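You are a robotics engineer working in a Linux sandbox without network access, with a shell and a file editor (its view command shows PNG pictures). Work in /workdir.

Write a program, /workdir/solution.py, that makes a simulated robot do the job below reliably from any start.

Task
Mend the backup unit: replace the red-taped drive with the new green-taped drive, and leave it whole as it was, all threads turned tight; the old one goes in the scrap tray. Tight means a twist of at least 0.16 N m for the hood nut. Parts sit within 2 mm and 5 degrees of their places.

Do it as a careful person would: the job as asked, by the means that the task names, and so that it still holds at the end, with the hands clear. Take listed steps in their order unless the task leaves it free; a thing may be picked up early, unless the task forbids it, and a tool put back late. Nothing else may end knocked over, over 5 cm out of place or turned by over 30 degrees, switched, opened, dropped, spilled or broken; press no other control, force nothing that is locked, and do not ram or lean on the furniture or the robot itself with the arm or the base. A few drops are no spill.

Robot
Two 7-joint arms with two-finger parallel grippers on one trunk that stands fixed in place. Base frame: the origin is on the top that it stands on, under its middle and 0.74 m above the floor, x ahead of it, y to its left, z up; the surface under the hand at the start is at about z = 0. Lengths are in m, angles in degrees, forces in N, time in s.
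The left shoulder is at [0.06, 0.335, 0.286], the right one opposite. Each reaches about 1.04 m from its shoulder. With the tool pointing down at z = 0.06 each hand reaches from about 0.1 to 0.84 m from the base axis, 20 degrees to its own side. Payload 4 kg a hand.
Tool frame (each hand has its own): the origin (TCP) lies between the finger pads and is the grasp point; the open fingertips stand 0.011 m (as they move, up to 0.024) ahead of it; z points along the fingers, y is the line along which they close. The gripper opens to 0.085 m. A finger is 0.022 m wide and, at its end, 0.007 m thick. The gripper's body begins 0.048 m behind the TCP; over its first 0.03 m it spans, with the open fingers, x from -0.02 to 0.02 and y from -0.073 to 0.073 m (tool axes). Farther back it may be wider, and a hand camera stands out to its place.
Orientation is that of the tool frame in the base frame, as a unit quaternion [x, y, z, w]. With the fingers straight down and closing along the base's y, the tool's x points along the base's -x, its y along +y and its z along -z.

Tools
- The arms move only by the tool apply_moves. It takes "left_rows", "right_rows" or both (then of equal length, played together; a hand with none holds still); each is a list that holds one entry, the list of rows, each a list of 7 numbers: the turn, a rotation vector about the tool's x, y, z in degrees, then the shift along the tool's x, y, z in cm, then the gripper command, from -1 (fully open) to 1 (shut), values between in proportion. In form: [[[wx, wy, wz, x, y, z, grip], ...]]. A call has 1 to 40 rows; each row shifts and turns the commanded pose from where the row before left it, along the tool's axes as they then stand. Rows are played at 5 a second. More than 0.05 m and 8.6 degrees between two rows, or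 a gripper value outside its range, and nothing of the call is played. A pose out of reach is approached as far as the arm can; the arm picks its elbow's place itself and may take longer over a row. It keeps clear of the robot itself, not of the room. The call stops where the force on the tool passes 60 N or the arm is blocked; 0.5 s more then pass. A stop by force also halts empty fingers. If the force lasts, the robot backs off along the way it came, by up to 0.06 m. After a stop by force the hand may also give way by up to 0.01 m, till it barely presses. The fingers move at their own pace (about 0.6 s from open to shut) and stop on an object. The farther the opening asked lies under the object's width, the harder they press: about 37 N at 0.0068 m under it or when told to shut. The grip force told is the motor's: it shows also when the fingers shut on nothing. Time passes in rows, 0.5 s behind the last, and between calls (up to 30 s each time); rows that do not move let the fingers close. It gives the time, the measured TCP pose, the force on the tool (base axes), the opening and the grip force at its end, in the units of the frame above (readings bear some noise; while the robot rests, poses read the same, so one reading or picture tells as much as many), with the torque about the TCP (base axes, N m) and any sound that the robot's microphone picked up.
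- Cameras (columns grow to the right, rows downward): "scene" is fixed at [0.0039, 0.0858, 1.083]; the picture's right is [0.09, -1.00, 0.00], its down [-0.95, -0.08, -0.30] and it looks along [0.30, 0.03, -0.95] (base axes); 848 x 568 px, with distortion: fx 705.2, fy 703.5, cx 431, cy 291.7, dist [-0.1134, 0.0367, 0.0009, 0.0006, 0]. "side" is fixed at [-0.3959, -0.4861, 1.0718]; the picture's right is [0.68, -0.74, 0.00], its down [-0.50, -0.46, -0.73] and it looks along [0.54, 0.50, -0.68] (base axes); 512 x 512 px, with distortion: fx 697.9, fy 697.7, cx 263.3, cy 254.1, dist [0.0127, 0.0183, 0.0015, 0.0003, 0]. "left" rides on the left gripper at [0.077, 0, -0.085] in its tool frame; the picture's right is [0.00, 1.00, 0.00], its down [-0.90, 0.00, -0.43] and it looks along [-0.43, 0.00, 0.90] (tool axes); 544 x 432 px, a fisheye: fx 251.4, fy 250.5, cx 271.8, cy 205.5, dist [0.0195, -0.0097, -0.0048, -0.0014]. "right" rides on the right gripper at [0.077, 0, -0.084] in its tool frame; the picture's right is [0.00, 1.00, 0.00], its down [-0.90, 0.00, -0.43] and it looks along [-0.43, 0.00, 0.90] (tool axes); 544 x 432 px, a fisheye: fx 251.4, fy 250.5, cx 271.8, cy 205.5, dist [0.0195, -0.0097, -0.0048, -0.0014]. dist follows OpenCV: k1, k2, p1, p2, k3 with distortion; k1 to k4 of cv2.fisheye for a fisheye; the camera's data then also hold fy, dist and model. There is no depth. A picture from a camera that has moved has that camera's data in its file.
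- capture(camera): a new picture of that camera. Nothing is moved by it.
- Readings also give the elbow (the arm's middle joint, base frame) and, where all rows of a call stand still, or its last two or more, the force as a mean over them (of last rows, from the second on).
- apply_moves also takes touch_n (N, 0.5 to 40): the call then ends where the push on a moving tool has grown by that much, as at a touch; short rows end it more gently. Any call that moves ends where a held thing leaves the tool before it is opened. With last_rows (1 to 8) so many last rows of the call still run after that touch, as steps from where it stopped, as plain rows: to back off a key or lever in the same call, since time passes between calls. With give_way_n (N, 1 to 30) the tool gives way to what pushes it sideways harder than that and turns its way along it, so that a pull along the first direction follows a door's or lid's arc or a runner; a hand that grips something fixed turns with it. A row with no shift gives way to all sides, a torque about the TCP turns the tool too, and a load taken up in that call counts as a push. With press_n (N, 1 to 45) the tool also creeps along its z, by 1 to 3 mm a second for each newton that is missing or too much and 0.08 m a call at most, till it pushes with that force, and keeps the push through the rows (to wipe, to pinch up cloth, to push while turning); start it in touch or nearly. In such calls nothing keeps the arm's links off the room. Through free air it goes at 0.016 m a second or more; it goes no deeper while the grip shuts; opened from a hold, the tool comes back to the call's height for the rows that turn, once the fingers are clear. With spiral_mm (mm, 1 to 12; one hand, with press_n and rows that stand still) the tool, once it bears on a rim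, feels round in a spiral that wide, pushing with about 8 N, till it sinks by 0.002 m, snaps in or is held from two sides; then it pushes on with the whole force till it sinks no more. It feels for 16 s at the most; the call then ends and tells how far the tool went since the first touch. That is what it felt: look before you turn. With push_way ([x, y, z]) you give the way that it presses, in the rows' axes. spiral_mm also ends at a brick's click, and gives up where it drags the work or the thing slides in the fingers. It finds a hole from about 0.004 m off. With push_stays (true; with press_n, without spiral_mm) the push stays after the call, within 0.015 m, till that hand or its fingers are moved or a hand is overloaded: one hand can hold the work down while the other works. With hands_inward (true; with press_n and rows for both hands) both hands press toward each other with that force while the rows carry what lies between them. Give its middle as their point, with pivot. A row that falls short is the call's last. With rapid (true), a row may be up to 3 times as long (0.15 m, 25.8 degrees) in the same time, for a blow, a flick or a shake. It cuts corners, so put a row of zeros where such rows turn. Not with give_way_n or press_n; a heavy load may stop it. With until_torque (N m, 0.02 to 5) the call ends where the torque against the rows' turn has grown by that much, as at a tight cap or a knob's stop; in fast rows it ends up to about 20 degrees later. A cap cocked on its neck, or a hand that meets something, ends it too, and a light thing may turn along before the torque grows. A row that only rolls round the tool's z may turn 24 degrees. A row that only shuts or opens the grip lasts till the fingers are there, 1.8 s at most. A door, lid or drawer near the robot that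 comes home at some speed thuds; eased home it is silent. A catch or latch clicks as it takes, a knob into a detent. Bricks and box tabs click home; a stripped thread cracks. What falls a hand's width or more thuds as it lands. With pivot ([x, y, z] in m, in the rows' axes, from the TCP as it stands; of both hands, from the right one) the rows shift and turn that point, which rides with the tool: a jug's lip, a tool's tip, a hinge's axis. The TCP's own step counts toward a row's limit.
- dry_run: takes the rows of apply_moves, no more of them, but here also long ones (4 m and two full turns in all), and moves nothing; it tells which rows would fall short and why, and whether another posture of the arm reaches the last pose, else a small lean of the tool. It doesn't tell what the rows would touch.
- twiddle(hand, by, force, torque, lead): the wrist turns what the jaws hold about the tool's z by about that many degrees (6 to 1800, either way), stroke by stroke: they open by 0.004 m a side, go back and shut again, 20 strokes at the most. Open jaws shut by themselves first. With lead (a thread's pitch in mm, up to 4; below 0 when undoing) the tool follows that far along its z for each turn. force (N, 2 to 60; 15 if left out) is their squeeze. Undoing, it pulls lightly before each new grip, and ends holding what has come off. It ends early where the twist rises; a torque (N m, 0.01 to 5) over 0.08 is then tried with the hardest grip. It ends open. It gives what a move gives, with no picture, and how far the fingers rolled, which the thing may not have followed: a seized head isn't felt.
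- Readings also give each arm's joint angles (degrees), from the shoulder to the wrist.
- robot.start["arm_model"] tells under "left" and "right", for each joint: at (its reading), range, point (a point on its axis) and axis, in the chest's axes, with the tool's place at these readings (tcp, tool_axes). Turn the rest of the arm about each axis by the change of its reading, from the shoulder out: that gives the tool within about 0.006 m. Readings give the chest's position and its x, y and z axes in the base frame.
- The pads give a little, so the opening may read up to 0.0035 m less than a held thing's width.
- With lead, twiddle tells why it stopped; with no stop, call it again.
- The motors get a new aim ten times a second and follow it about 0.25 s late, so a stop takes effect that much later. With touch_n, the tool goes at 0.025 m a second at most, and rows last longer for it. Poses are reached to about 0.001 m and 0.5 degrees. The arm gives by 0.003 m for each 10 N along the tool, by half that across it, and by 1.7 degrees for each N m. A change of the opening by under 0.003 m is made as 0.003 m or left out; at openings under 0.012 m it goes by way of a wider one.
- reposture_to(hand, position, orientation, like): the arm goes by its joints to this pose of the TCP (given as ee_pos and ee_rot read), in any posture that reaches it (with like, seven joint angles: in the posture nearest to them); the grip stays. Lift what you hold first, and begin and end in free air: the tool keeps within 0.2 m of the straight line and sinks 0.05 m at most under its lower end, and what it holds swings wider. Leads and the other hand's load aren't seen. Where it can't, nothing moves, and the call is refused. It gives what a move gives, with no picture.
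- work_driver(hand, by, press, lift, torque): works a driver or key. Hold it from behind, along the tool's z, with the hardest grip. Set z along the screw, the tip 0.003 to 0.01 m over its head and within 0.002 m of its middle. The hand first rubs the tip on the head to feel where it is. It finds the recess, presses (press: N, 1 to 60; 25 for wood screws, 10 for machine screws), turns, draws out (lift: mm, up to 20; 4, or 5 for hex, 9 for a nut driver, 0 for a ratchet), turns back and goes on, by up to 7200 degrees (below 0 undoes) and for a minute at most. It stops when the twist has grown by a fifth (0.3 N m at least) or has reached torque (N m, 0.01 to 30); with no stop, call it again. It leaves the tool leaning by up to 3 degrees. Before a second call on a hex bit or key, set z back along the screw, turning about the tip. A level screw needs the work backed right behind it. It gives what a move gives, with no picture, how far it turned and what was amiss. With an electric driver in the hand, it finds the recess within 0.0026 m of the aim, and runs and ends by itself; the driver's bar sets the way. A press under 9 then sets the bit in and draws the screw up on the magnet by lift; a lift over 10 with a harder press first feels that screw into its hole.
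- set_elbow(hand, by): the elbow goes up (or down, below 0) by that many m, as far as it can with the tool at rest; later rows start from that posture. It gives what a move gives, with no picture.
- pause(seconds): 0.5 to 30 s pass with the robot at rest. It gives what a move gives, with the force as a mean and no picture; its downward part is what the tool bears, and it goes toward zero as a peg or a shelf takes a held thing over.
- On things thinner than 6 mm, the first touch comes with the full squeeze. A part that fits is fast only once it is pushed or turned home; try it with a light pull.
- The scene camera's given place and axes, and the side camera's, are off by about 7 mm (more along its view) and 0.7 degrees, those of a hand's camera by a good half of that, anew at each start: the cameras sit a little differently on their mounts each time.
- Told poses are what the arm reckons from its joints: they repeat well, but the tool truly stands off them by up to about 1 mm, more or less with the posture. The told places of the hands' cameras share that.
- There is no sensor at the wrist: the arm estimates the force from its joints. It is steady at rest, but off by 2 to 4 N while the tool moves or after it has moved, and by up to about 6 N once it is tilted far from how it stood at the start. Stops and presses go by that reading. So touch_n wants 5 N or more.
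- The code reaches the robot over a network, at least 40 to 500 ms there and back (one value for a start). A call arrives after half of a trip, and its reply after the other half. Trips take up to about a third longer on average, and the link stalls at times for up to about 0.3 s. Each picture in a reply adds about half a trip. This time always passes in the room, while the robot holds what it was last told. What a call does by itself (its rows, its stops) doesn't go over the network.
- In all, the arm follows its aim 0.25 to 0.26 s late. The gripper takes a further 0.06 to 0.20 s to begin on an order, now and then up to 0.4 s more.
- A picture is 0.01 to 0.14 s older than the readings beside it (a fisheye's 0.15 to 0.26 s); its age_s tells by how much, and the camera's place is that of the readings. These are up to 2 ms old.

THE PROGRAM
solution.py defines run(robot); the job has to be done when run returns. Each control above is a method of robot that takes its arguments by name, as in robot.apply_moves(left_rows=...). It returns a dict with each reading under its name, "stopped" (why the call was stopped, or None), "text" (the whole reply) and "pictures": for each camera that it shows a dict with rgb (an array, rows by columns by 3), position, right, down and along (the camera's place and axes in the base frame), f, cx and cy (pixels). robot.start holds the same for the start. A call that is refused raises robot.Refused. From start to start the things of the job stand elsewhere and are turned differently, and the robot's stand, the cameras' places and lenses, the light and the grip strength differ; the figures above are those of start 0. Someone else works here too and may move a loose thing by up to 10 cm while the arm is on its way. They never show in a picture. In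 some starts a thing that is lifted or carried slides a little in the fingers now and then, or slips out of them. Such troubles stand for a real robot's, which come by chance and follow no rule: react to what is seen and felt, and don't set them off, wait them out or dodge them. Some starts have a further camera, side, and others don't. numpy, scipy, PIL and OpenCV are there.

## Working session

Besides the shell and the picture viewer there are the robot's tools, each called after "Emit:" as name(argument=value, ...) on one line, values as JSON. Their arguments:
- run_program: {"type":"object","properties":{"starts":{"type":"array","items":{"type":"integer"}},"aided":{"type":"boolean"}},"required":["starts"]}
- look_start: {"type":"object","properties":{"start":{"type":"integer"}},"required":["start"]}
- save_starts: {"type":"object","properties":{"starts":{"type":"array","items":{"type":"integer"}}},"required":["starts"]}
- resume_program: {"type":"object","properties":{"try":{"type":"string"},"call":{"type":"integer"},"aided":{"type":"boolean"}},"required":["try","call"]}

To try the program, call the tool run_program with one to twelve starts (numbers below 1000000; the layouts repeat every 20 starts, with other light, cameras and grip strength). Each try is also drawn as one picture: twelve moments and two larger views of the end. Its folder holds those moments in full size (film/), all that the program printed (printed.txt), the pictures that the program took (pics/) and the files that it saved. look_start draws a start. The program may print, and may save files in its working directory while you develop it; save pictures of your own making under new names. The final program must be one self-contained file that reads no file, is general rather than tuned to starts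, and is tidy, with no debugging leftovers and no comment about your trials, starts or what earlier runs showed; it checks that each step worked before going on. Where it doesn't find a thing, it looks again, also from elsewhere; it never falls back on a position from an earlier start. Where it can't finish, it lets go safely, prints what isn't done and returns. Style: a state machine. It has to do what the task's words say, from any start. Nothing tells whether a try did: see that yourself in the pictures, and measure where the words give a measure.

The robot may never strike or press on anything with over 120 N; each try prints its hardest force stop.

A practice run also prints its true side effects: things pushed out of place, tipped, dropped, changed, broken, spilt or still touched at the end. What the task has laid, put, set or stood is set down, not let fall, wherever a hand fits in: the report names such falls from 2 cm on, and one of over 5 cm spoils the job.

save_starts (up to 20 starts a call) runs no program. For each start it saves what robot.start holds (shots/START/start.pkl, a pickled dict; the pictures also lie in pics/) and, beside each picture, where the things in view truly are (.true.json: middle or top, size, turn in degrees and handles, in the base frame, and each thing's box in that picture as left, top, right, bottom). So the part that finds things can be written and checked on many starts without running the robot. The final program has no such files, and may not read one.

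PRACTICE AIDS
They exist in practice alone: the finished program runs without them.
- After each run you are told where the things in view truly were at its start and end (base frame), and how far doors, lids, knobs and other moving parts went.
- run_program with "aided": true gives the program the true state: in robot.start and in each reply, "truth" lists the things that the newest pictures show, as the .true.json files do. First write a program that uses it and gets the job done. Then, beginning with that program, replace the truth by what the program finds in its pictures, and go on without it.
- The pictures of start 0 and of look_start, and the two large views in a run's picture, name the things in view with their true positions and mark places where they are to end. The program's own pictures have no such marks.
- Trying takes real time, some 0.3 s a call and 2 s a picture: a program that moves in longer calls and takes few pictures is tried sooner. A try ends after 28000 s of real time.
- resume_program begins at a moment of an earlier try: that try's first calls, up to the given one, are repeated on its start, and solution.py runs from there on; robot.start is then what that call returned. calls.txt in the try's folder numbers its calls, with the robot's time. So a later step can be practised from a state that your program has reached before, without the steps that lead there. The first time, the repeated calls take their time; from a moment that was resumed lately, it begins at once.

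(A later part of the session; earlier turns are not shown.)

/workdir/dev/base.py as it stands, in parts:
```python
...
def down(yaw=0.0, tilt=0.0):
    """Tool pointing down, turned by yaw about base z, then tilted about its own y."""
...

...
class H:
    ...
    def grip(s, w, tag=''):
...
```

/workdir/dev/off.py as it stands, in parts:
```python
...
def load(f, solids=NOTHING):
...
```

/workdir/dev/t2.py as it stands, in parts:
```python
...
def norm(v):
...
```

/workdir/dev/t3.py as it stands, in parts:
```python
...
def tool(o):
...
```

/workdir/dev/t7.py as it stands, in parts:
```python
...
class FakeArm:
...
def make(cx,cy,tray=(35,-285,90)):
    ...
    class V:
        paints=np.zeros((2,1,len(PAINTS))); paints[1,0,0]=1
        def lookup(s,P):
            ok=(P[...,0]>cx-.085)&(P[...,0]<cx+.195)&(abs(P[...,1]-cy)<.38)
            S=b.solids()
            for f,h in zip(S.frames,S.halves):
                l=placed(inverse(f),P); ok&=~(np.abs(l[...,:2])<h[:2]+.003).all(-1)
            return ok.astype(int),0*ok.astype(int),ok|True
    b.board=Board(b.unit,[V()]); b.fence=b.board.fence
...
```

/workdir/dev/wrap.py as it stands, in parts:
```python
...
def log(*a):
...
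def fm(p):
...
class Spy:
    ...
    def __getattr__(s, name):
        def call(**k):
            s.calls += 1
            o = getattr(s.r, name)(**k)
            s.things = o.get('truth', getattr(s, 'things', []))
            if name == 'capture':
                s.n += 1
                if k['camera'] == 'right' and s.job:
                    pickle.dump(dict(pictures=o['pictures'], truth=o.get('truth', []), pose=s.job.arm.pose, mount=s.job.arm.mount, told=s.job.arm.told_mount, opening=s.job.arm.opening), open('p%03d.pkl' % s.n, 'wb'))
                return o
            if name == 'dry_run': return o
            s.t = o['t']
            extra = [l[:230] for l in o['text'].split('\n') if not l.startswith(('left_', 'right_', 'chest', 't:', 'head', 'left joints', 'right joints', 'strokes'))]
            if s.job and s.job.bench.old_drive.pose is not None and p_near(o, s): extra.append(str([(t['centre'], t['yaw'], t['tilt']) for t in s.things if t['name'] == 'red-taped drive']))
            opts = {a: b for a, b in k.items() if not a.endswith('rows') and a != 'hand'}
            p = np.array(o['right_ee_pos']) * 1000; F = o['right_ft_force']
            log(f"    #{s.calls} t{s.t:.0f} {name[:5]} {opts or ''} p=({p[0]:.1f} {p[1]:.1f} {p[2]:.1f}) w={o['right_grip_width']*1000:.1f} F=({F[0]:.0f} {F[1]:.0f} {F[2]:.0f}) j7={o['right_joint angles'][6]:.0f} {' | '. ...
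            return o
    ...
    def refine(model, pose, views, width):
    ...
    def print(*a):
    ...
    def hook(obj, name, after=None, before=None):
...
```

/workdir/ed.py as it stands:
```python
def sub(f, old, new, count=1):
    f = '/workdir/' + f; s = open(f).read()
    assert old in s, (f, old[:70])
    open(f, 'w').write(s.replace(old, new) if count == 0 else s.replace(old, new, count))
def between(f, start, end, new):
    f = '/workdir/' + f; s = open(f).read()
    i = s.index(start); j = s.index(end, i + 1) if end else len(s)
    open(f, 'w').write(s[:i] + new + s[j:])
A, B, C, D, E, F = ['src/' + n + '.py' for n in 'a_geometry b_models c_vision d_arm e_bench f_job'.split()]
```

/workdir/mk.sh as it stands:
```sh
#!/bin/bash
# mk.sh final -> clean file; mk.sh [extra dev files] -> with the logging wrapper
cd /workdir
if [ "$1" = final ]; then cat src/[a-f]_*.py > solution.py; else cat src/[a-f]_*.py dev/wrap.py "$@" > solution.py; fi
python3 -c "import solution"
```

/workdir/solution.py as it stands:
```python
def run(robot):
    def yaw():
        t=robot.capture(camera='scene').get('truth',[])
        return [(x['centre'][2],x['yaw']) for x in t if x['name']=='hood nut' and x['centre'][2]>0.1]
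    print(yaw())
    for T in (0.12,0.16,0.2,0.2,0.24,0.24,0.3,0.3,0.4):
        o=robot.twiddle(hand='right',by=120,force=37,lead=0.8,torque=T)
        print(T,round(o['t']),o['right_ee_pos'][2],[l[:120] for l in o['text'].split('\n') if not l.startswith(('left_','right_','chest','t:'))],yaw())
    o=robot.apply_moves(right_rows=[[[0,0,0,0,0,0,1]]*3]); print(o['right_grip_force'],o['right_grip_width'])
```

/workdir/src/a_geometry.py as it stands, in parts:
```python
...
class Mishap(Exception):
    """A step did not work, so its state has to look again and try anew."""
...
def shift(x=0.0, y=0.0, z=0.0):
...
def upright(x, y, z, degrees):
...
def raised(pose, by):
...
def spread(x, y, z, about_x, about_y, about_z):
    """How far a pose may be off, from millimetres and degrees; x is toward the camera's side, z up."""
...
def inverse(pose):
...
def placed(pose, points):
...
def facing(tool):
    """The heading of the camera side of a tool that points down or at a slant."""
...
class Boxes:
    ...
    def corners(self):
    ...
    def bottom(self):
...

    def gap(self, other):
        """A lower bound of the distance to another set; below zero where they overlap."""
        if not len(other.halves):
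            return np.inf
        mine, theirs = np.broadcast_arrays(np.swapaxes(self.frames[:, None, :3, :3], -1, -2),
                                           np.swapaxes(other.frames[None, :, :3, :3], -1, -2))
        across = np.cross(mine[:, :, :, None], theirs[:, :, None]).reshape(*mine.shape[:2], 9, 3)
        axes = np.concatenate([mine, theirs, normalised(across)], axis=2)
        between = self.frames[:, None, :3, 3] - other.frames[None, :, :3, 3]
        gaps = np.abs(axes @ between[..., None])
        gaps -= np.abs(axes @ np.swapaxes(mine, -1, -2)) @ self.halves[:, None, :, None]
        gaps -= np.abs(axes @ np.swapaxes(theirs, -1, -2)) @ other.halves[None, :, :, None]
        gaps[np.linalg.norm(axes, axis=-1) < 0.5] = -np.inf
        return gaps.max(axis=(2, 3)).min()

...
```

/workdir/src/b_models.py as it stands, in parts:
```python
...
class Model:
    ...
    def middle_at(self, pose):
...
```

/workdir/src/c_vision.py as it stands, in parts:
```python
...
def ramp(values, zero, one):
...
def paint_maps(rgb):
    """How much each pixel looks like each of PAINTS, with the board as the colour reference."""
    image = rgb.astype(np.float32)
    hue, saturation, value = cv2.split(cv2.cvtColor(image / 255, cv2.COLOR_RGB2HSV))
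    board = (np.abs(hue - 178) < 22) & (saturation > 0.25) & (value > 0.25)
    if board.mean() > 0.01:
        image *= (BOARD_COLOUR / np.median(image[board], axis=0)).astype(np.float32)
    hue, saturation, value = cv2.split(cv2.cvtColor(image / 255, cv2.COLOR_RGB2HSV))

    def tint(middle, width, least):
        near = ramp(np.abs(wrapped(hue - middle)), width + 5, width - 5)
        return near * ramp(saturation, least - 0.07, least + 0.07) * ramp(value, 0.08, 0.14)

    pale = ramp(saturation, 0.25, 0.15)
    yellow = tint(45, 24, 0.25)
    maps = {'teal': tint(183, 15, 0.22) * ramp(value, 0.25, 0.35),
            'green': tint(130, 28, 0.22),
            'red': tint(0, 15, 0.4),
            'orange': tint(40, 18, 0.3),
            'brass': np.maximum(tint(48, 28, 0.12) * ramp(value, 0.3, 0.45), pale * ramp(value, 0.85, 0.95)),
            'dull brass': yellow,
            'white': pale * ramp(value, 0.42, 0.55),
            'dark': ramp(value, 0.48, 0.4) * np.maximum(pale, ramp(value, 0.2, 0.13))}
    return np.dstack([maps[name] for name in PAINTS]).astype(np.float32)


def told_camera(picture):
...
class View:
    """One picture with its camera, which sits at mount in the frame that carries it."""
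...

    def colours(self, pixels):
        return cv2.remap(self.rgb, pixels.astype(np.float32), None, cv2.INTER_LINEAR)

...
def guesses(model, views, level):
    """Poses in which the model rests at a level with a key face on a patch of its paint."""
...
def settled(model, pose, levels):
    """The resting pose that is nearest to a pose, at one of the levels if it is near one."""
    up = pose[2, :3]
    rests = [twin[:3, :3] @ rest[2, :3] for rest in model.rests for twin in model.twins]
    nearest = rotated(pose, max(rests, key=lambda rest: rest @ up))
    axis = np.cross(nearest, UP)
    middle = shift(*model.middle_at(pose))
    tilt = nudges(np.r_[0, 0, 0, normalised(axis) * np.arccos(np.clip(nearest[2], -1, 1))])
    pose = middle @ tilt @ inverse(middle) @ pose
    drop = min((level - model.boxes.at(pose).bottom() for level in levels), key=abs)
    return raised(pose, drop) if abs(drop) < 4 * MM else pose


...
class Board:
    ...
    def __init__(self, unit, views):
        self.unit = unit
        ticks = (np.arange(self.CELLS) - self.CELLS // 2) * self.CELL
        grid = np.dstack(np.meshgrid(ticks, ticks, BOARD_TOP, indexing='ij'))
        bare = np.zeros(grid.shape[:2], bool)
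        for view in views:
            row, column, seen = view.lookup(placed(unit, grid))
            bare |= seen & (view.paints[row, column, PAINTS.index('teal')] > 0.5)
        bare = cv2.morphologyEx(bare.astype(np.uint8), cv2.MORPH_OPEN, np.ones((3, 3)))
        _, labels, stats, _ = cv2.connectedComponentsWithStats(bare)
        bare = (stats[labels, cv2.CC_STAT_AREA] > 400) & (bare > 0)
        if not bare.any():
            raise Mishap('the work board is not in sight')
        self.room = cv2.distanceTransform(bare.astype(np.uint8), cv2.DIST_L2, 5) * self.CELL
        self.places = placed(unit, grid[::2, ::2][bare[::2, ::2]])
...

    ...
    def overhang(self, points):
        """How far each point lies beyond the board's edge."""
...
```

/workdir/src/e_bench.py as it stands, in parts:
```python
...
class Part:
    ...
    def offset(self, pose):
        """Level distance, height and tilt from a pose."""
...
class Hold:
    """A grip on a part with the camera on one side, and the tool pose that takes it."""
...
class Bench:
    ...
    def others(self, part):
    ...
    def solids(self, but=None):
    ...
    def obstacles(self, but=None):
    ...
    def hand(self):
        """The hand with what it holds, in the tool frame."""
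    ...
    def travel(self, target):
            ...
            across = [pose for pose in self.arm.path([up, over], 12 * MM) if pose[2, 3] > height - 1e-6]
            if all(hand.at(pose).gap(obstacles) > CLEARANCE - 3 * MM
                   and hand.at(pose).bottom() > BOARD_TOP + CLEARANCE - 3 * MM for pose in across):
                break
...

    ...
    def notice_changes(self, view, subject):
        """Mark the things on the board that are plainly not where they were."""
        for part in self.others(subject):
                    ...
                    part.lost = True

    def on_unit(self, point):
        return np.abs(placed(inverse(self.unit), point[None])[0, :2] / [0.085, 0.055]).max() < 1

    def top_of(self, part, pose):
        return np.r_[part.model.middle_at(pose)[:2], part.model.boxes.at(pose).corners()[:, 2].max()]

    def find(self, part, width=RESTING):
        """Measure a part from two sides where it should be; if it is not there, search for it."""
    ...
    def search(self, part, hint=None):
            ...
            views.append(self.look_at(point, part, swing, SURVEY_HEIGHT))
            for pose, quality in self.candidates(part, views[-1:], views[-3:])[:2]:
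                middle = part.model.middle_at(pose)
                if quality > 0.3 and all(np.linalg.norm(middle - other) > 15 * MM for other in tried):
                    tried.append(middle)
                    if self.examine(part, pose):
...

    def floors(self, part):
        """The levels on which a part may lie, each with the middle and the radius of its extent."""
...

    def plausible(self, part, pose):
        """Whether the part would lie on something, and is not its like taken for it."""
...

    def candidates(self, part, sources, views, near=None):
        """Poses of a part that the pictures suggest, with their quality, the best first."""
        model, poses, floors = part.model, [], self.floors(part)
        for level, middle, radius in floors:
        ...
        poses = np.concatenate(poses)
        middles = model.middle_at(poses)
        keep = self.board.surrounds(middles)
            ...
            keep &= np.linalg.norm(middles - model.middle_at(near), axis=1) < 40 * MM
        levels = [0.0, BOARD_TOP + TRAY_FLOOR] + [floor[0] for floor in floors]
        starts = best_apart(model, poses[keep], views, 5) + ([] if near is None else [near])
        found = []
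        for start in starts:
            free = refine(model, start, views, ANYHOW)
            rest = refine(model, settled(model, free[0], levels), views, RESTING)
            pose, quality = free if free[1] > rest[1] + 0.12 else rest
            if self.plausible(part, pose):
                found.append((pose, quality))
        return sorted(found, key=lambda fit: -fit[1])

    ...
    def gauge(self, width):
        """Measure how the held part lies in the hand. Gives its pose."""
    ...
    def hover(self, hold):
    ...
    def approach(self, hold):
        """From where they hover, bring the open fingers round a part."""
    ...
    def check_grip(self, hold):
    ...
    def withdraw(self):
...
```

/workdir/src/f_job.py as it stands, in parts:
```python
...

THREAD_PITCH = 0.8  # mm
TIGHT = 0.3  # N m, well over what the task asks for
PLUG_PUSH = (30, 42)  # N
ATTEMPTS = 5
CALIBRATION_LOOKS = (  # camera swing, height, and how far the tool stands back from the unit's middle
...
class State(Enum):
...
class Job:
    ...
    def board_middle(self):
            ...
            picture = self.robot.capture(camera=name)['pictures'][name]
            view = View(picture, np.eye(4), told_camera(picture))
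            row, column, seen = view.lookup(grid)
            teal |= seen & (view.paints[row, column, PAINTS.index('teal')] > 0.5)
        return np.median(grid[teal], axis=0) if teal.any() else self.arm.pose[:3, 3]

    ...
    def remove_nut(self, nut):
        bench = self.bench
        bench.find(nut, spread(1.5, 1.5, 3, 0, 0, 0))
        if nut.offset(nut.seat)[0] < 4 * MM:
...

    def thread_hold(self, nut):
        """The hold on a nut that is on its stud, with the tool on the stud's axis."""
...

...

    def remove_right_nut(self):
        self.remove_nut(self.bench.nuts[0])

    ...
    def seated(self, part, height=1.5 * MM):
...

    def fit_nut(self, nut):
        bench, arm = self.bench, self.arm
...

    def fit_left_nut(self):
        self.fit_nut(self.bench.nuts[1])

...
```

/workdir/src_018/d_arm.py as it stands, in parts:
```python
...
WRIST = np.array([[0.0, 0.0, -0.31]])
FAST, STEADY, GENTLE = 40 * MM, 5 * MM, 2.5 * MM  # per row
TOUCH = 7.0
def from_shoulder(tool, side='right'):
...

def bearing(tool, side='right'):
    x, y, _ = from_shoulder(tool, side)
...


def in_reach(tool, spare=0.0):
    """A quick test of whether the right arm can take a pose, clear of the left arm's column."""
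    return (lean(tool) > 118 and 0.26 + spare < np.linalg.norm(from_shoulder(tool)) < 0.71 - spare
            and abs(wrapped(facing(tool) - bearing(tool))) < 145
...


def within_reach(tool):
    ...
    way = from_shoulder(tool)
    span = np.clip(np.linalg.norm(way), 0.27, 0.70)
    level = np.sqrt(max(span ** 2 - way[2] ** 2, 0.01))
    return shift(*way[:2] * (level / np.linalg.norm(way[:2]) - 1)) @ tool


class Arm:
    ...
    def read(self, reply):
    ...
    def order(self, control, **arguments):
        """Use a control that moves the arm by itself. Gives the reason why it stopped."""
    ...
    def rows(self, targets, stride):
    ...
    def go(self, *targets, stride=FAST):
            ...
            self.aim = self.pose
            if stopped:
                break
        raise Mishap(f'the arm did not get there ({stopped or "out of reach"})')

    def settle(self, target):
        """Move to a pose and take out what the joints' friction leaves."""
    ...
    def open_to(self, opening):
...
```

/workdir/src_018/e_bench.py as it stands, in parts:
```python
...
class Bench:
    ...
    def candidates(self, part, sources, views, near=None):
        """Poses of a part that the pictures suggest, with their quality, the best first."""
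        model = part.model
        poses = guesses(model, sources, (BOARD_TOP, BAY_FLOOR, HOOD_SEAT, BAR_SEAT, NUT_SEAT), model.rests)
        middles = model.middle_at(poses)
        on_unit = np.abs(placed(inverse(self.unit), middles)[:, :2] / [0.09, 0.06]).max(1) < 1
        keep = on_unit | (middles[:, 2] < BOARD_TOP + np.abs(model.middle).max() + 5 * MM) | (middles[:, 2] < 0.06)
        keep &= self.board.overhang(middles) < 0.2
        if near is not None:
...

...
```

View /workdir/a.png

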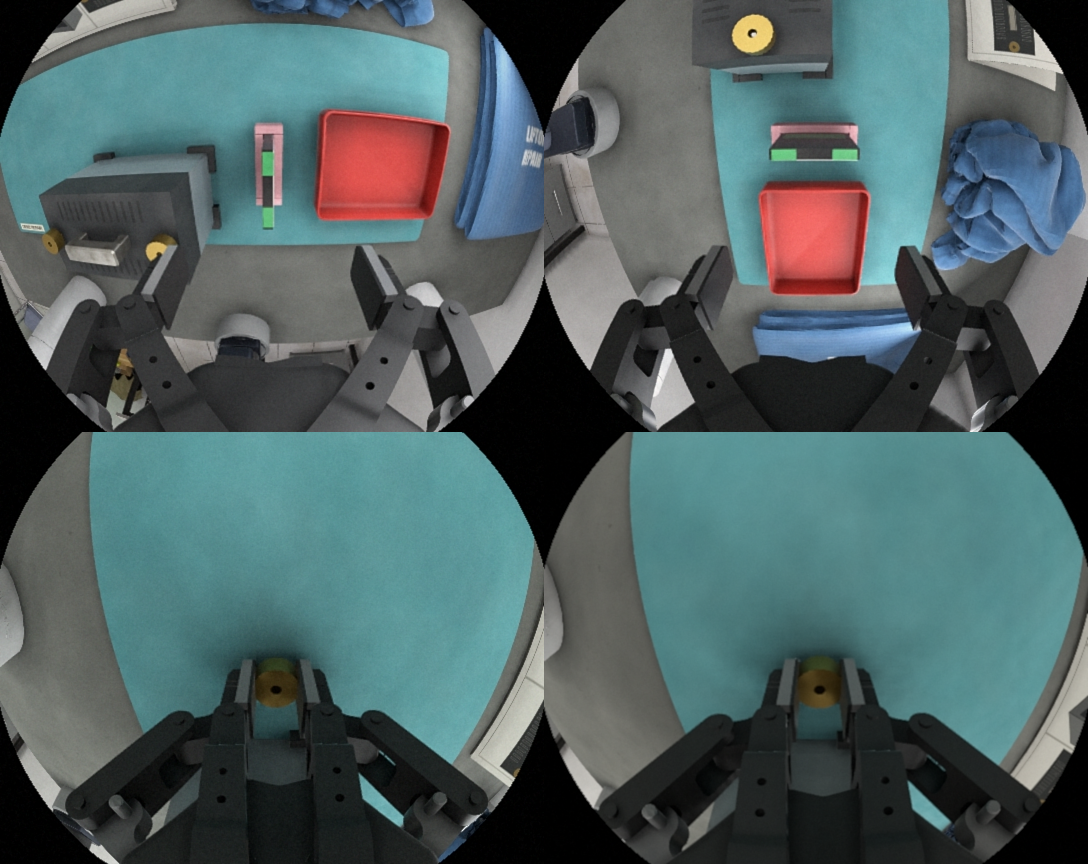

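```bash
cd /workdir && cat > e1.py <<'E'
from ed import *
sub(C, """            'brass': np.maximum(tint(48, 28, 0.12) * ramp(value, 0.3, 0.45), pale * ramp(value, 0.85, 0.95)),
""", """            'brass': np.maximum.reduce([tint(48, 28, 0.12) * ramp(value, 0.3, 0.45),
                                        yellow * ramp(value, 0.16, 0.26), pale * ramp(value, 0.85, 0.95)]),
""")
sub(C, "    def colours(self, pixels):", '''    def bare(self, points):
        """Whether each point is in sight, and whether the teal board shows there."""
        row, column, seen = self.lookup(points)
        return seen, seen & (self.paints[row, column, PAINTS.index('teal')] > 0.5)

    def colours(self, pixels):''')
sub(C, """        bare = np.zeros(grid.shape[:2], bool)
        for view in views:
            row, column, seen = view.lookup(placed(unit, grid))
            bare |= seen & (view.paints[row, column, PAINTS.index('teal')] > 0.5)
""", """        bare = np.any([view.bare(placed(unit, grid))[1] for view in views], axis=0)
""")
sub(F, """            view = View(picture, np.eye(4), told_camera(picture))
            row, column, seen = view.lookup(grid)
            teal |= seen & (view.paints[row, column, PAINTS.index('teal')] > 0.5)
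""", """            teal |= View(picture, np.eye(4), told_camera(picture)).bare(grid)[1]
""")
between(E, '        """Mark the things on the board that are plainly', "    def on_unit", '''        """Mark as lost the things in whose place the bare board shows."""
        for part in self.others(subject):
            if np.linalg.norm(part.middle() - view.origin) < 0.32 and not self.on_unit(part.middle()):
                seen, bare = view.bare(placed(part.pose, part.model.points[part.model.weights > 0]))
                if seen.mean() > 0.2 and bare.sum() > 0.75 * seen.sum():
                    part.lost = True

''')
sub(E, """            free = refine(model, start, views, ANYHOW)
            rest = refine(model, settled(model, free[0], levels), views, RESTING)
            pose, quality = free if free[1] > rest[1] + 0.12 else rest
            if self.plausible(part, pose):
                found.append((pose, quality))
""", """            leaning, quality = refine(model, start, views, ANYHOW)
            fits = [refine(model, settled(model, pose, levels), views, RESTING) for pose in (start, leaning)]
            if self.propped(part, leaning):
                fits.append((leaning, quality - 0.1))
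            found += [fit for fit in fits if self.plausible(part, fit[0])]
""")
sub(E, "    def candidates(self", '''    def propped(self, part, pose):
        """Whether a part could lean in this pose, on another thing or over the board's edge."""
        boxes = part.model.boxes.at(pose)
        return boxes.gap(self.obstacles(part)) < 5 * MM or self.board.overhang(boxes.corners()).any()

    def candidates(self''')
sub(E, """            for pose, quality in self.candidates(part, views[-1:], views[-3:])[:2]:
                middle = part.model.middle_at(pose)
                if quality > 0.3 and all(np.linalg.norm(middle - other) > 15 * MM for other in tried):
""", """            found = self.candidates(part, views[-1:], views[-3:])
            for pose, quality in found:
                middle = part.model.middle_at(pose)
                if (quality > max(0.3, found[0][1] - 0.15)
                        and all(np.linalg.norm(middle - other) > 15 * MM for other in tried)):
""")
# reach
sub(D, "FAST, STEADY", "NEAREST, FARTHEST = 0.26, 0.71  # of the wrist from the shoulder\nFAST, STEADY")
sub(D, "def bearing(", "def stretch(tool):\n    return np.linalg.norm(from_shoulder(tool))\n\n\ndef bearing(")
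sub(D, "0.26 + spare < np.linalg.norm(from_shoulder(tool)) < 0.71 - spare", "NEAREST + spare < stretch(tool) < FARTHEST - spare")
sub(D, "    span = np.clip(np.linalg.norm(way), 0.27, 0.70)\n", "    span = np.clip(stretch(tool), NEAREST + 0.01, FARTHEST - 0.01)\n")
sub(E, """            if all(hand.at(pose).gap(obstacles) > CLEARANCE - 3 * MM
""", """            if all(stretch(pose) > NEAREST - 5 * MM and hand.at(pose).gap(obstacles) > CLEARANCE - 3 * MM
""")
sub(D, """            if stopped:
                break
        raise Mishap(f'the arm""", """            if stopped or np.linalg.norm(miss[:3]) > 15 * MM:
                break
        raise Mishap(f'the arm""")
# nuts
sub(F, "TIGHT = 0.3  # N m, well over what the task asks for\n", "TIGHT, FIRM = 0.19, 0.3  # N m: the twist that has to be felt, and the one that is tried for on top\n")
between(F, "    def thread_hold(", "    def remove_right_nut", '''    def reach_round(self, nut, height):
        """Bring the open fingers round a nut on its stud, as for a nut that high above its seat."""
        nut.pose = raised(nut.seat, height)
        hold = Hold(nut, NUT_GRIPS[0], np.eye(4), 0)
        self.bench.hover(hold)
        self.bench.approach(hold)
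        return hold

    def twist(self, tool, by, torque):
        """Set the tool back on the stud's axis, then turn the nut. Gives the reason why that stopped."""
        self.arm.settle(upright(*tool[:3, 3], facing(self.arm.aim)) @ FINGERS_DOWN)
        return self.arm.order(self.robot.twiddle, by=by, force=37, torque=torque,
                              lead=THREAD_PITCH if by > 0 else -THREAD_PITCH)

    def unscrew(self, nut):
        first = np.clip(nut.offset(nut.seat)[1], 0, THREAD_LENGTH)
        hold = self.reach_round(nut, first)
        for turns in range(0, 12, 2):
            risen = min(turns * THREAD_PITCH * MM, THREAD_LENGTH - first)
            if 'come off' in self.twist(raised(hold.tool, risen), -720, 2 * FIRM):
                self.arm.asked_opening = 0.0
                self.bench.check_grip(hold)
                self.arm.open_to(0.0)
                self.bench.gauge(CARRIED)
                return
        raise Mishap(f'the {nut.name} does not come off')

''')
between(F, "    def fit_nut(", "    def fit_left_nut", '''    def tighten(self, tool):
        """Run a nut down. Tells whether it is tight; weak fingers may slip before it is firm."""
        for _ in range(6):
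            if 'rose to the torque' in self.twist(tool, 720, TIGHT):
                self.twist(tool, 45, FIRM)
                if 'rose to the torque' in self.twist(tool, 90, TIGHT):
                    return True
        return False

    def fit_nut(self, nut):
        bench = self.bench
        self.fit(nut, entry=STUD_TOP - NUT_SEAT, home=8.5 * MM)
        hold = self.reach_round(nut, 2 * MM)
        tight = self.tighten(hold.tool)
        self.arm.open_to(hold.grip.opening)
        bench.withdraw()
        nut.pose = nut.seat
        bench.find(nut, ON_STUD)
        if not (tight and self.seated(nut, 2 * MM)):
            raise Mishap(f'the {nut.name} is not tight')

''')
sub(F, "bench.find(nut, spread(1.5, 1.5, 3, 0, 0, 0))", "bench.find(nut, ON_STUD)")
sub(F, "THREAD_PITCH = 0.8  # mm\n", "THREAD_PITCH = 0.8  # mm\nTHREAD_LENGTH = 5 * MM\nON_STUD = spread(1, 1, 3, 0, 0, 0)\n")
sub('dev/wrap.py', "w={o['right_grip_width']*1000:.1f} ", "w={o['right_grip_width']*1000:.1f}/{o['right_grip_force']:.0f} ")
E
python3 e1.py && ./mk.sh && cat > dev/t8.py <<'E'
exec(open('/workdir/dev/t7.py').read().split("if __name__")[0])
import re
for d in sorted(glob.glob('runs/019_start*')):
    L=open(d+'/log.txt').read()
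    m=re.search(r'searched p(\d+) green',L); n=int(m[1]); u=re.search(r'unit \((\S+) (\S+)',L); t=re.search(r'scrap tray \((\S+) (\S+) \S+ h(\S+)',L)
    cx,cy=float(u[1])/1e3,float(u[2])/1e3
    job=make(cx,cy,(float(t[1])-cx*1e3,float(t[2])-cy*1e3,float(t[3]))); b=job.bench; true=b.new_drive.pose; b.holder=None; b.new_drive.pose=None
    V=[load(f'{d}/p{k:03d}.pkl',b.solids()) for k in (n-1,n)]
    t0=time.time(); c=b.candidates(b.new_drive,V,V,near=true@shift(.002,.002,.004))
    print(d[-2:],'%.1fs'%(time.time()-t0),[(fm(inverse(true)@p),round(float(q),2)) for p,q in c[:2]])
for s,n in ((40,92),(58,110),(47,93)):
    v=load(f'runs/019_start{s}/p{n:03d}.pkl'); print(refine(NUT,v.carrier@inverse(NUT_GRIPS[0].tool),[v],JUST_GRIPPED)[1])
E
python3 dev/t8.py
```

```text
Traceback (most recent call last):
  File "/workdir/dev/t8.py", line 7, in <module>
    job=make(cx,cy,(float(t[1])-cx*1e3,float(t[2])-cy*1e3,float(t[3]))); b=job.bench; true=b.new_drive.pose; b.holder=None; b.new_drive.pose=None
  File "<string>", line 18, in make
  File "<string>", line 702, in __init__
AttributeError: 'V' object has no attribute 'bare'
```

```bash
cd /workdir && python3 - <<'E'
from ed import *
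sub('dev/t7.py',"def lookup(s,P):","def bare(s,P):")
sub('dev/t7.py',"return ok.astype(int),0*ok.astype(int),ok|True","return ok,ok")
E
python3 dev/t8.py
```

```text
40 1.5s [('(0.3 -0.2 0.1 h0.2 l0.2)', 0.88), ('(0.3 -0.2 0.1 h0.2 l0.2)', 0.88)]
41 1.5s [('(0.3 -0.3 0.0 h0.1 l0.1)', 0.93), ('(0.3 -0.3 0.0 h0.1 l0.1)', 0.92)]
42 1.6s [('(0.4 -0.2 0.1 h-0.1 l0.2)', 0.85), ('(0.3 -0.3 0.1 h-0.1 l0.2)', 0.85)]
43 1.5s [('(0.4 -0.9 3.8 h-0.0 l0.0)', 0.8), ('(0.5 -0.3 3.8 h0.0 l0.0)', 0.77)]
45 1.5s [('(0.0 -0.0 -0.4 h-0.1 l0.1)', 0.78), ('(0.0 -0.0 -0.4 h-0.1 l0.1)', 0.78)]
47 1.5s [('(0.3 0.3 -0.2 h0.3 l0.1)', 0.91), ('(0.3 0.3 -0.2 h0.3 l0.1)', 0.91)]
48 1.5s [('(-0.2 0.0 -0.2 h0.1 l0.1)', 0.89), ('(-0.3 -0.0 -0.2 h0.1 l0.1)', 0.89)]
50 1.5s [('(0.3 -0.3 0.2 h-0.3 l0.1)', 0.89), ('(0.2 -0.2 0.2 h-0.3 l0.1)', 0.88)]
51 1.6s [('(0.7 0.3 0.0 h-0.1 l0.3)', 0.88), ('(0.7 0.3 0.0 h-0.1 l0.3)', 0.88)]
53 1.6s [('(0.2 -0.2 -0.2 h-0.4 l0.1)', 0.85), ('(0.1 -0.4 -0.2 h-0.4 l0.1)', 0.83)]
54 1.6s [('(0.9 -0.2 0.0 h0.2 l0.3)', 0.86), ('(0.9 -0.1 0.0 h0.1 l0.3)', 0.85)]
58 1.6s [('(-0.4 0.2 -0.4 h0.7 l0.1)', 0.9), ('(-0.4 0.2 -0.4 h0.7 l0.1)', 0.89)]
0.6666666666666666
0.6
0.8378002872350869
```

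```bash
cd /workdir && cat > e1.py <<'E'
from ed import *
between(E, "    def floors(self, part):", "    def plausible(", '''    def ground(self, point):
        """The height of the table, the board or the tray's floor under a point."""
        level = 0.0 if self.board.overhang(point[None])[0] else BOARD_TOP
        in_tray = self.tray.pose is not None and TRAY.boxes.at(self.tray.pose).covers(point[None])[0]
        return self.tray.pose[2, 3] + TRAY_FLOOR if in_tray else level

    def ledges(self, part):
        """The higher levels on which a part may lie, each with the boxes whose extent it has."""
        ledges = [(level, CASE.at(self.unit)) for level in (BAY_FLOOR, HOOD_SEAT, BAR_SEAT)]
        if self.hood in self.others(part):
            ledges.append((self.hood.pose[2, 3] + NUT_SEAT - HOOD_SEAT, HOOD.boxes.at(self.hood.pose)))
        return ledges

    def at_rest(self, part, pose):
        """The pose nearest to this one in which a part rests flat on something."""
        middle = part.model.middle_at(pose)
        levels = [BOARD_TOP if part is self.tray else self.ground(middle)]
        levels += [level for level, boxes in self.ledges(part) if boxes.covers(middle[None])[0]]
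        return settled(part.model, pose, levels)

''')
between(E, "        model, poses, floors = part.model, [], self.floors(part)", "        middles = model.middle_at(poses)", '''        model = part.model
        poses = guesses(model, sources, BOARD_TOP)
        for level, boxes in self.ledges(part):
            higher = guesses(model, sources, level)
            poses = np.r_[poses, higher[boxes.covers(model.middle_at(higher))]]
''')
sub(E, "        levels = [0.0, BOARD_TOP + TRAY_FLOOR] + [floor[0] for floor in floors]\n", "")
sub(E, "refine(model, settled(model, pose, levels), views, RESTING)", "refine(model, self.at_rest(part, pose), views, RESTING)")
sub(E, "not self.on_unit(part.middle()):", "not self.on_unit(part):")
between(E, "    def on_unit(", "    def top_of", '''    def on_unit(self, part):
        return CASE.at(self.unit).covers(part.middle()[None])[0]

''')
sub(A, "    def gap(self, other):", '''    def covers(self, points):
        """Whether each point lies over or under one of the boxes, which have to stand upright."""
        local = placed(np.linalg.inv(self.frames), points)
        return (np.abs(local[..., :2]) < self.halves[:, None, :2]).all(-1).any(0)

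    def gap(self, other):''')
sub(C, '"""The resting pose that is nearest to a pose, at one of the levels if it is near one."""', '"""The resting pose that is nearest to a pose, at the nearest of the levels."""')
sub(C, """    drop = min((level - model.boxes.at(pose).bottom() for level in levels), key=abs)
    return raised(pose, drop) if abs(drop) < 4 * MM else pose
""", """    return raised(pose, min((level - model.boxes.at(pose).bottom() for level in levels), key=abs))
""")
E
python3 e1.py && ./mk.sh && python3 dev/t8.py | head -5; cat > dev/t9.py <<'E'
exec(open('/workdir/dev/t7.py').read().split("if __name__")[0])
job=make(.24,.1); b=job.bench; b.new_drive.pose=None; b.nuts[0].pose=upright(.390,-.1057,.008,0); b.nuts[1].lost=True
V=[load('runs/018_start15/p087.pkl',b.solids(b.nuts[1]))]
t0=time.time(); print([(fm(p),round(float(q),2)) for p,q in b.candidates(b.nuts[1],V,V)],time.time()-t0)
E
python3 dev/t9.py
```

```text
40 1.6s [('(0.3 -0.2 0.1 h0.2 l0.2)', 0.88), ('(0.3 -0.2 0.1 h0.2 l0.2)', 0.88)]
41 1.5s [('(0.3 -0.3 0.0 h0.1 l0.1)', 0.93), ('(0.3 -0.3 0.0 h0.1 l0.1)', 0.92)]
42 1.6s [('(0.4 -0.2 0.1 h-0.1 l0.2)', 0.85), ('(0.3 -0.3 0.1 h-0.1 l0.2)', 0.85)]
43 1.6s [('(-0.2 -0.1 0.1 h0.3 l0.1)', 0.75), ('(-0.2 -0.1 0.0 h0.5 l0.1)', 0.75)]
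45 1.6s [('(0.1 0.0 -0.4 h-0.2 l0.1)', 0.8), ('(0.0 -0.0 -0.4 h-0.1 l0.1)', 0.78)]
[('(363.3 224.5 8.0 h-75.0 l0.0)', 0.99), ('(363.3 224.6 8.0 h-75.0 l0.0)', 0.99), ('(277.4 -177.0 23.2 h-93.8 l90.0)', 0.25), ('(277.6 -177.4 23.2 h-93.8 l90.0)', 0.25), ('(277.4 -184.8 18.1 h-90.7 l86.3)', 0.1), ('(356.8 236.7 19.3 h-60.0 l90.0)', 0.0), ('(359.0 232.1 19.3 h-65.6 l90.0)', 0.0), ('(294.0 -65.7 8.0 h-150.0 l0.0)', 0.0), ('(294.0 -65.7 8.0 h-150.0 l0.0)', 0.0), ('(74.3 -399.4 0.0 h0.0 l0.0)', 0.0), ('(74.3 -399.4 0.0 h0.0 l0.0)', 0.0), ('(294.0 -65.7 8.0 h-150.0 l0.0)', -0.1), ('(74.3 -399.4 8.0 h0.0 l0.0)', -0.1)] 0.43039417266845703
```

```bash
cd /workdir && for f in $(grep -l "left the tool" runs/*/log.txt); do echo $f; grep -B4 "left the tool" $f | cut -c1-210; done 2>/dev/null | head -60
```

```text
runs/014_start11/log.txt
18 carry w=70.1/24.9 [0.42, -0.05, 0.165] y-90.0 t0 inhand [ 0.  0. 36.] None ["right joints allow a turn about the tool's z of: [290.0, -180.0]"]
20 carry w=70.1/24.7 [0.42, 0.13, 0.165] y-90.0 t0 inhand [-0.  0. 36.] None ["right joints allow a turn about the tool's z of: [240.0, -160.0]"]
21 carry w=70.1/24.5 [0.42, -0.05, 0.095] y-90.0 t0 inhand [-0. -0. 36.] None ["right joints allow a turn about the tool's z of: [280.0, -180.0]"]
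22 carry w=70.1/25.0 [0.421, -0.05, 0.166] y-90.0 t0 inhand [ 1.  1. 35.] None ["right joints allow a turn about the tool's z of: [290.0, -180.0]"]
23 carry w=20.8/0.1 [0.421, -0.034, 0.058] y-90.0 t0 inhand [-73.   2. 143.] stopped in row 3 (right hand): the held thing left the tool; the commanded pose is now the measured one ["right joints allow a turn a
runs/014_start13/log.txt
21 carry w=69.9/22.7 [0.42, 0.05, 0.165] y-90.0 t0 inhand [ 0.  0. 35.] None ["right joints allow a turn about the tool's z of: [260.0, -170.0]"]
22 carry w=69.9/22.6 [0.421, 0.231, 0.165] y-90.0 t0 inhand [ 0.  0. 34.] None ["right joints allow a turn about the tool's z of: [220.0, -140.0]"]
24 carry w=69.9/23.1 [0.42, 0.05, 0.096] y-90.0 t0 inhand [-0.  0. 34.] None ["right joints allow a turn about the tool's z of: [270.0, -180.0]"]
26 carry w=69.9/22.6 [0.42, 0.05, 0.166] y-90.0 t0 inhand [-0. -0. 34.] None ["right joints allow a turn about the tool's z of: [260.0, -170.0]"]
28 carry w=0.0/16.9 [0.42, 0.215, 0.058] y-90.0 t0 inhand [-18.   0. 143.] stopped in row 5 (right hand): the held thing left the tool; the commanded pose is now the measured one ["right joints allow a turn abo
runs/014_start15/log.txt
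21 carry w=70.1/37.3 [0.371, -0.05, 0.165] y-90.0 t0 inhand [-0.  0. 36.] None ["right joints allow a turn about the tool's z of: [290.0, -190.0]"]
23 carry w=70.1/37.7 [0.37, 0.131, 0.159] y-90.0 t0 inhand [-0. -0. 41.] None ["right joints allow a turn about the tool's z of: [240.0, -170.0]"]
24 carry w=70.1/37.1 [0.37, -0.05, 0.088] y-90.0 t1 inhand [ 0.  0. 43.] None ["right joints allow a turn about the tool's z of: [280.0, -190.0]"]
26 carry w=70.1/38.0 [0.371, -0.05, 0.158] y-90.0 t1 inhand [-1.  0. 43.] None ["right joints allow a turn about the tool's z of: [290.0, -190.0]"]
28 carry w=9.3/2.4 [0.369, 0.127, 0.013] y139.0 t90 inhand [ -0.  -2. 187.] stopped in row 5 (right hand): the held thing left the tool; the commanded pose is now the measured one ["right joints allow a turn ab
runs/014_start19/log.txt
90 carry w=69.9/43.5 [0.42, -0.051, 0.146] y-90.0 t0 inhand [-1. -0. 54.] None ["right joints allow a turn about the tool's z of: [290.0, -180.0]"]
92 carry w=69.9/43.3 [0.42, 0.13, 0.146] y-90.0 t0 inhand [-1.  0. 54.] None ["right joints allow a turn about the tool's z of: [240.0, -160.0]"]
94 carry w=69.9/44.3 [0.42, -0.051, 0.076] y-90.0 t0 inhand [-2.  0. 54.] None ["right joints allow a turn about the tool's z of: [280.0, -180.0]"]
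95 carry w=69.9/44.1 [0.42, -0.051, 0.146] y-90.0 t0 inhand [-2.  1. 54.] None ["right joints allow a turn about the tool's z of: [290.0, -180.0]"]
97 carry w=0.0/35.3 [0.42, 0.029, 0.013] y66.0 t90 inhand [-102.    1.  187.] stopped in row 5 (right hand): the held thing left the tool; the commanded pose is now the measured one ["right joints allow a turn 
runs/014_start20/log.txt
31 carry w=69.9/45.1 [0.42, 0.001, 0.095] y-90.0 t0 inhand [ 0.  0. 33.] None ["right joints allow a turn about the tool's z of: [270.0, -180.0]"]
32 carry w=69.9/44.7 [0.42, 0.001, 0.166] y-90.0 t0 inhand [ 1.  0. 34.] None ["right joints allow a turn about the tool's z of: [270.0, -180.0]"]
34 carry w=69.9/45.0 [0.421, 0.18, 0.165] y-90.0 t0 inhand [ 1.  0. 34.] None ["right joints allow a turn about the tool's z of: [230.0, -150.0]"]
37 carry w=69.9/44.6 [0.421, 0.0, 0.095] y-90.0 t0 inhand [-0.  0. 34.] None ["right joints allow a turn about the tool's z of: [270.0, -180.0]"]
38 carry w=42.0/2.9 [0.421, 0.0, 0.058] y-90.0 t0 inhand [ -1.   1. 142.] stopped in row 2 (right hand): the held thing left the tool; the commanded pose is now the measured one ["right joints allow a turn abou
runs/014_start23/log.txt
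18 carry w=70.1/31.9 [0.42, -0.05, 0.158] y-90.0 t0 inhand [ 1.  0. 42.] None ["right joints allow a turn about the tool's z of: [290.0, -180.0]"]
20 carry w=70.1/32.7 [0.42, 0.131, 0.158] y-90.0 t0 inhand [ 1.  1. 41.] None ["right joints allow a turn about the tool's z of: [240.0, -160.0]"]
22 carry w=70.1/32.6 [0.42, -0.05, 0.088] y-90.0 t0 inhand [ 0.  0. 41.] None ["right joints allow a turn about the tool's z of: [280.0, -180.0]"]
23 carry w=70.1/32.9 [0.421, -0.05, 0.159] y-90.0 t0 inhand [ 1.  1. 41.] None ["right joints allow a turn about the tool's z of: [290.0, -180.0]"]
24 carry w=0.0/22.5 [0.421, 0.002, 0.058] y-90.0 t0 inhand [-65.   2. 141.] stopped in row 4 (right hand): the held thing left the tool; the commanded pose is now the measured one ["right joints allow a turn ab
runs/014_start3/log.txt
45 carry w=70.0/24.9 [0.421, -0.052, 0.077] y-90.0 t1 inhand [-1.  0. 53.] None ["right joints allow a turn about the tool's z of: [280.0, -180.0]"]
46 carry w=70.0/24.8 [0.42, -0.052, 0.148] y-90.0 t1 inhand [-2. -0. 53.] None ["right joints allow a turn about the tool's z of: [290.0, -180.0]"]
48 carry w=70.0/25.1 [0.421, 0.129, 0.147] y-90.0 t1 inhand [-1.  0. 53.] None ["right joints allow a turn about the tool's z of: [230.0, -170.0]"]
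49 carry w=70.0/24.3 [0.42, -0.052, 0.077] y-90.0 t1 inhand [-2.  0. 53.] None ["right joints allow a turn about the tool's z of: [280.0, -180.0]"]
50 carry w=25.5/3.0 [0.493, -0.03, 0.053] y-80.0 t77 inhand [ 20.  73. 147.] stopped in row 2 (right hand): the held thing left the tool; the commanded pose is now the measured one ["right joints allow a turn a
runs/014_start31/log.txt
26 carry w=70.0/27.9 [0.42, -0.049, 0.095] y-90.0 t0 inhand [ 0. -1. 35.] None ["right joints allow a turn about the tool's z of: [280.0, -180.0]"]
27 carry w=70.0/27.4 [0.42, -0.05, 0.165] y-90.0 t0 inhand [-0. -0. 34.] None ["right joints allow a turn about the tool's z of: [280.0, -180.0]"]
29 carry w=70.0/28.4 [0.419, 0.13, 0.164] y-90.0 t0 inhand [-0. -1. 35.] None ["right joints allow a turn about the tool's z of: [240.0, -160.0]"]
31 carry w=70.0/28.1 [0.419, -0.05, 0.095] y-90.0 t0 inhand [-0. -1. 35.] None ["right joints allow a turn about the tool's z of: [280.0, -180.0]"]
32 carry w=0.0/22.7 [0.513, 0.034, 0.01] y0.0 t95 inhand [ 83.  92. 190.] stopped in row 2 (right hand): the held thing left the tool; the commanded pose is now the measured one ["right joints allow a turn abou
runs/017_start3/log.txt
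    #130 t616 apply  p=(289.8 85.0 107.3) w=85.1 F=(1 -0 0) j7=18 
    #131 t618 apply  p=(289.7 85.0 107.6) w=70.0 F=(1 -1 2) j7=19 
  gauge p39 q=0.64 in hand (-0.0 -0.0 -88.0 h-0.0 l0.2) (289.6 85.0 19.6 h90.2 l0.3) err=(-0.3 -0.2 -0.4) true yaw -90.0 tilt 0
    #133 t619 apply  p=(289.6 85.4 121.1) w=70.0 F=(-2 0 -6) j7=19 heard: pop
    #134 t621 apply  p=(289.6 84.6 228.9) w=0.0 F=(-2 0 -2) j7=22 stopped in row 4 (right hand): the held thing left the tool; the commanded pose is now the measured one
runs/018_start1/log.txt
    #80 t541 twidd {'by': -720, 'force': 30, 'lead': -0.8, 'torque': 0.5} p=(289.9 264.3 165.1) w=34.4 F=(-1 -0 0) j7=15 fingers rolled: -720.0
    #81 t550 twidd {'by': -720, 'force': 30, 'lead': -0.8, 'torque': 0.5} p=(290.4 265.4 170.6) w=20.8 F=(-1 -0 -2) j7=163 fingers rolled: -160.0 | stopped: it has come off its thread and is still held
    #82 t551 apply  p=(290.3 265.4 170.4) w=20.8 F=(-1 -0 -2) j7=163 
    #83 t552 apply  p=(290.1 265.7 184.8) w=20.8 F=(-1 -0 -2) j7=163 
    #84 t557 apply  p=(438.4 -59.9 168.4) w=0.0 F=(-1 -0 0) j7=49 stopped in row 25 (right hand): the held thing left the tool; the commanded pose is now the measured one
```

```bash
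cd /workdir && cat > dev/drops.py <<'E'
def DEV(job, spy, hook):
    """Lets parts go in mid carry, to practise the recoveries."""
    rng = np.random.default_rng(int(spy.start['pictures']['scene']['rgb'].astype(np.int64).sum()))
    b, arm = job.bench, job.arm
    S = dict(armed=False, state='', done=set())
    for st in State:
        if st not in (State.DONE, State.RECOVER): hook(job, st.name.lower(), before=lambda st=st: S.update(state=st.name))
    def arm_it():
        S['armed'] = S['state'] not in S['done'] and rng.random() < CHANCE.get(S['state'], 0.5)
        S['done'].add(S['state']); S['skip'] = rng.integers(0, 2) if S['state'] == 'SCRAP_OLD_DRIVE' else 0
    hook(b, 'lift', after=lambda r: arm_it())
    play = arm.play
    def dropping(rows, **options):
        if S['armed'] and b.hold and not options and len(rows) >= 4:
            if S['skip']:
                S['skip'] -= 1; return play(rows)
            S['armed'] = False
            k = int(rng.integers(1, min(len(rows), 34) - 1)); g = 1 - 2 * min(b.hold.grip.width + 0.012, 0.085) / 0.085
            play(rows[:k] + [r[:6] + [g] for r in rows[k:k + 3]] + [[0] * 6 + [g]] * 2 + [[0] * 6 + [1]] * 4)
            arm.aim = arm.pose
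            log('  DROP', b.hold.part.name, fm(arm.pose))
            raise Mishap('DROPPED')
        return play(rows, **options)
    arm.play = dropping
    job.tighten = lambda tool: True
    seated = job.seated
    job.seated = lambda part, height=1.5 * MM: seated(part, 8.5 * MM if part in b.nuts else height)
CHANCE = dict(SCRAP_OLD_DRIVE=0.7, FIT_NEW_DRIVE=0.8, REMOVE_RIGHT_NUT=0.4, REMOVE_LEFT_NUT=0.4, FIT_LEFT_NUT=0.6, FIT_RIGHT_NUT=0.6)
E
./mk.sh dev/drops.py
```

```text
(no output)
```

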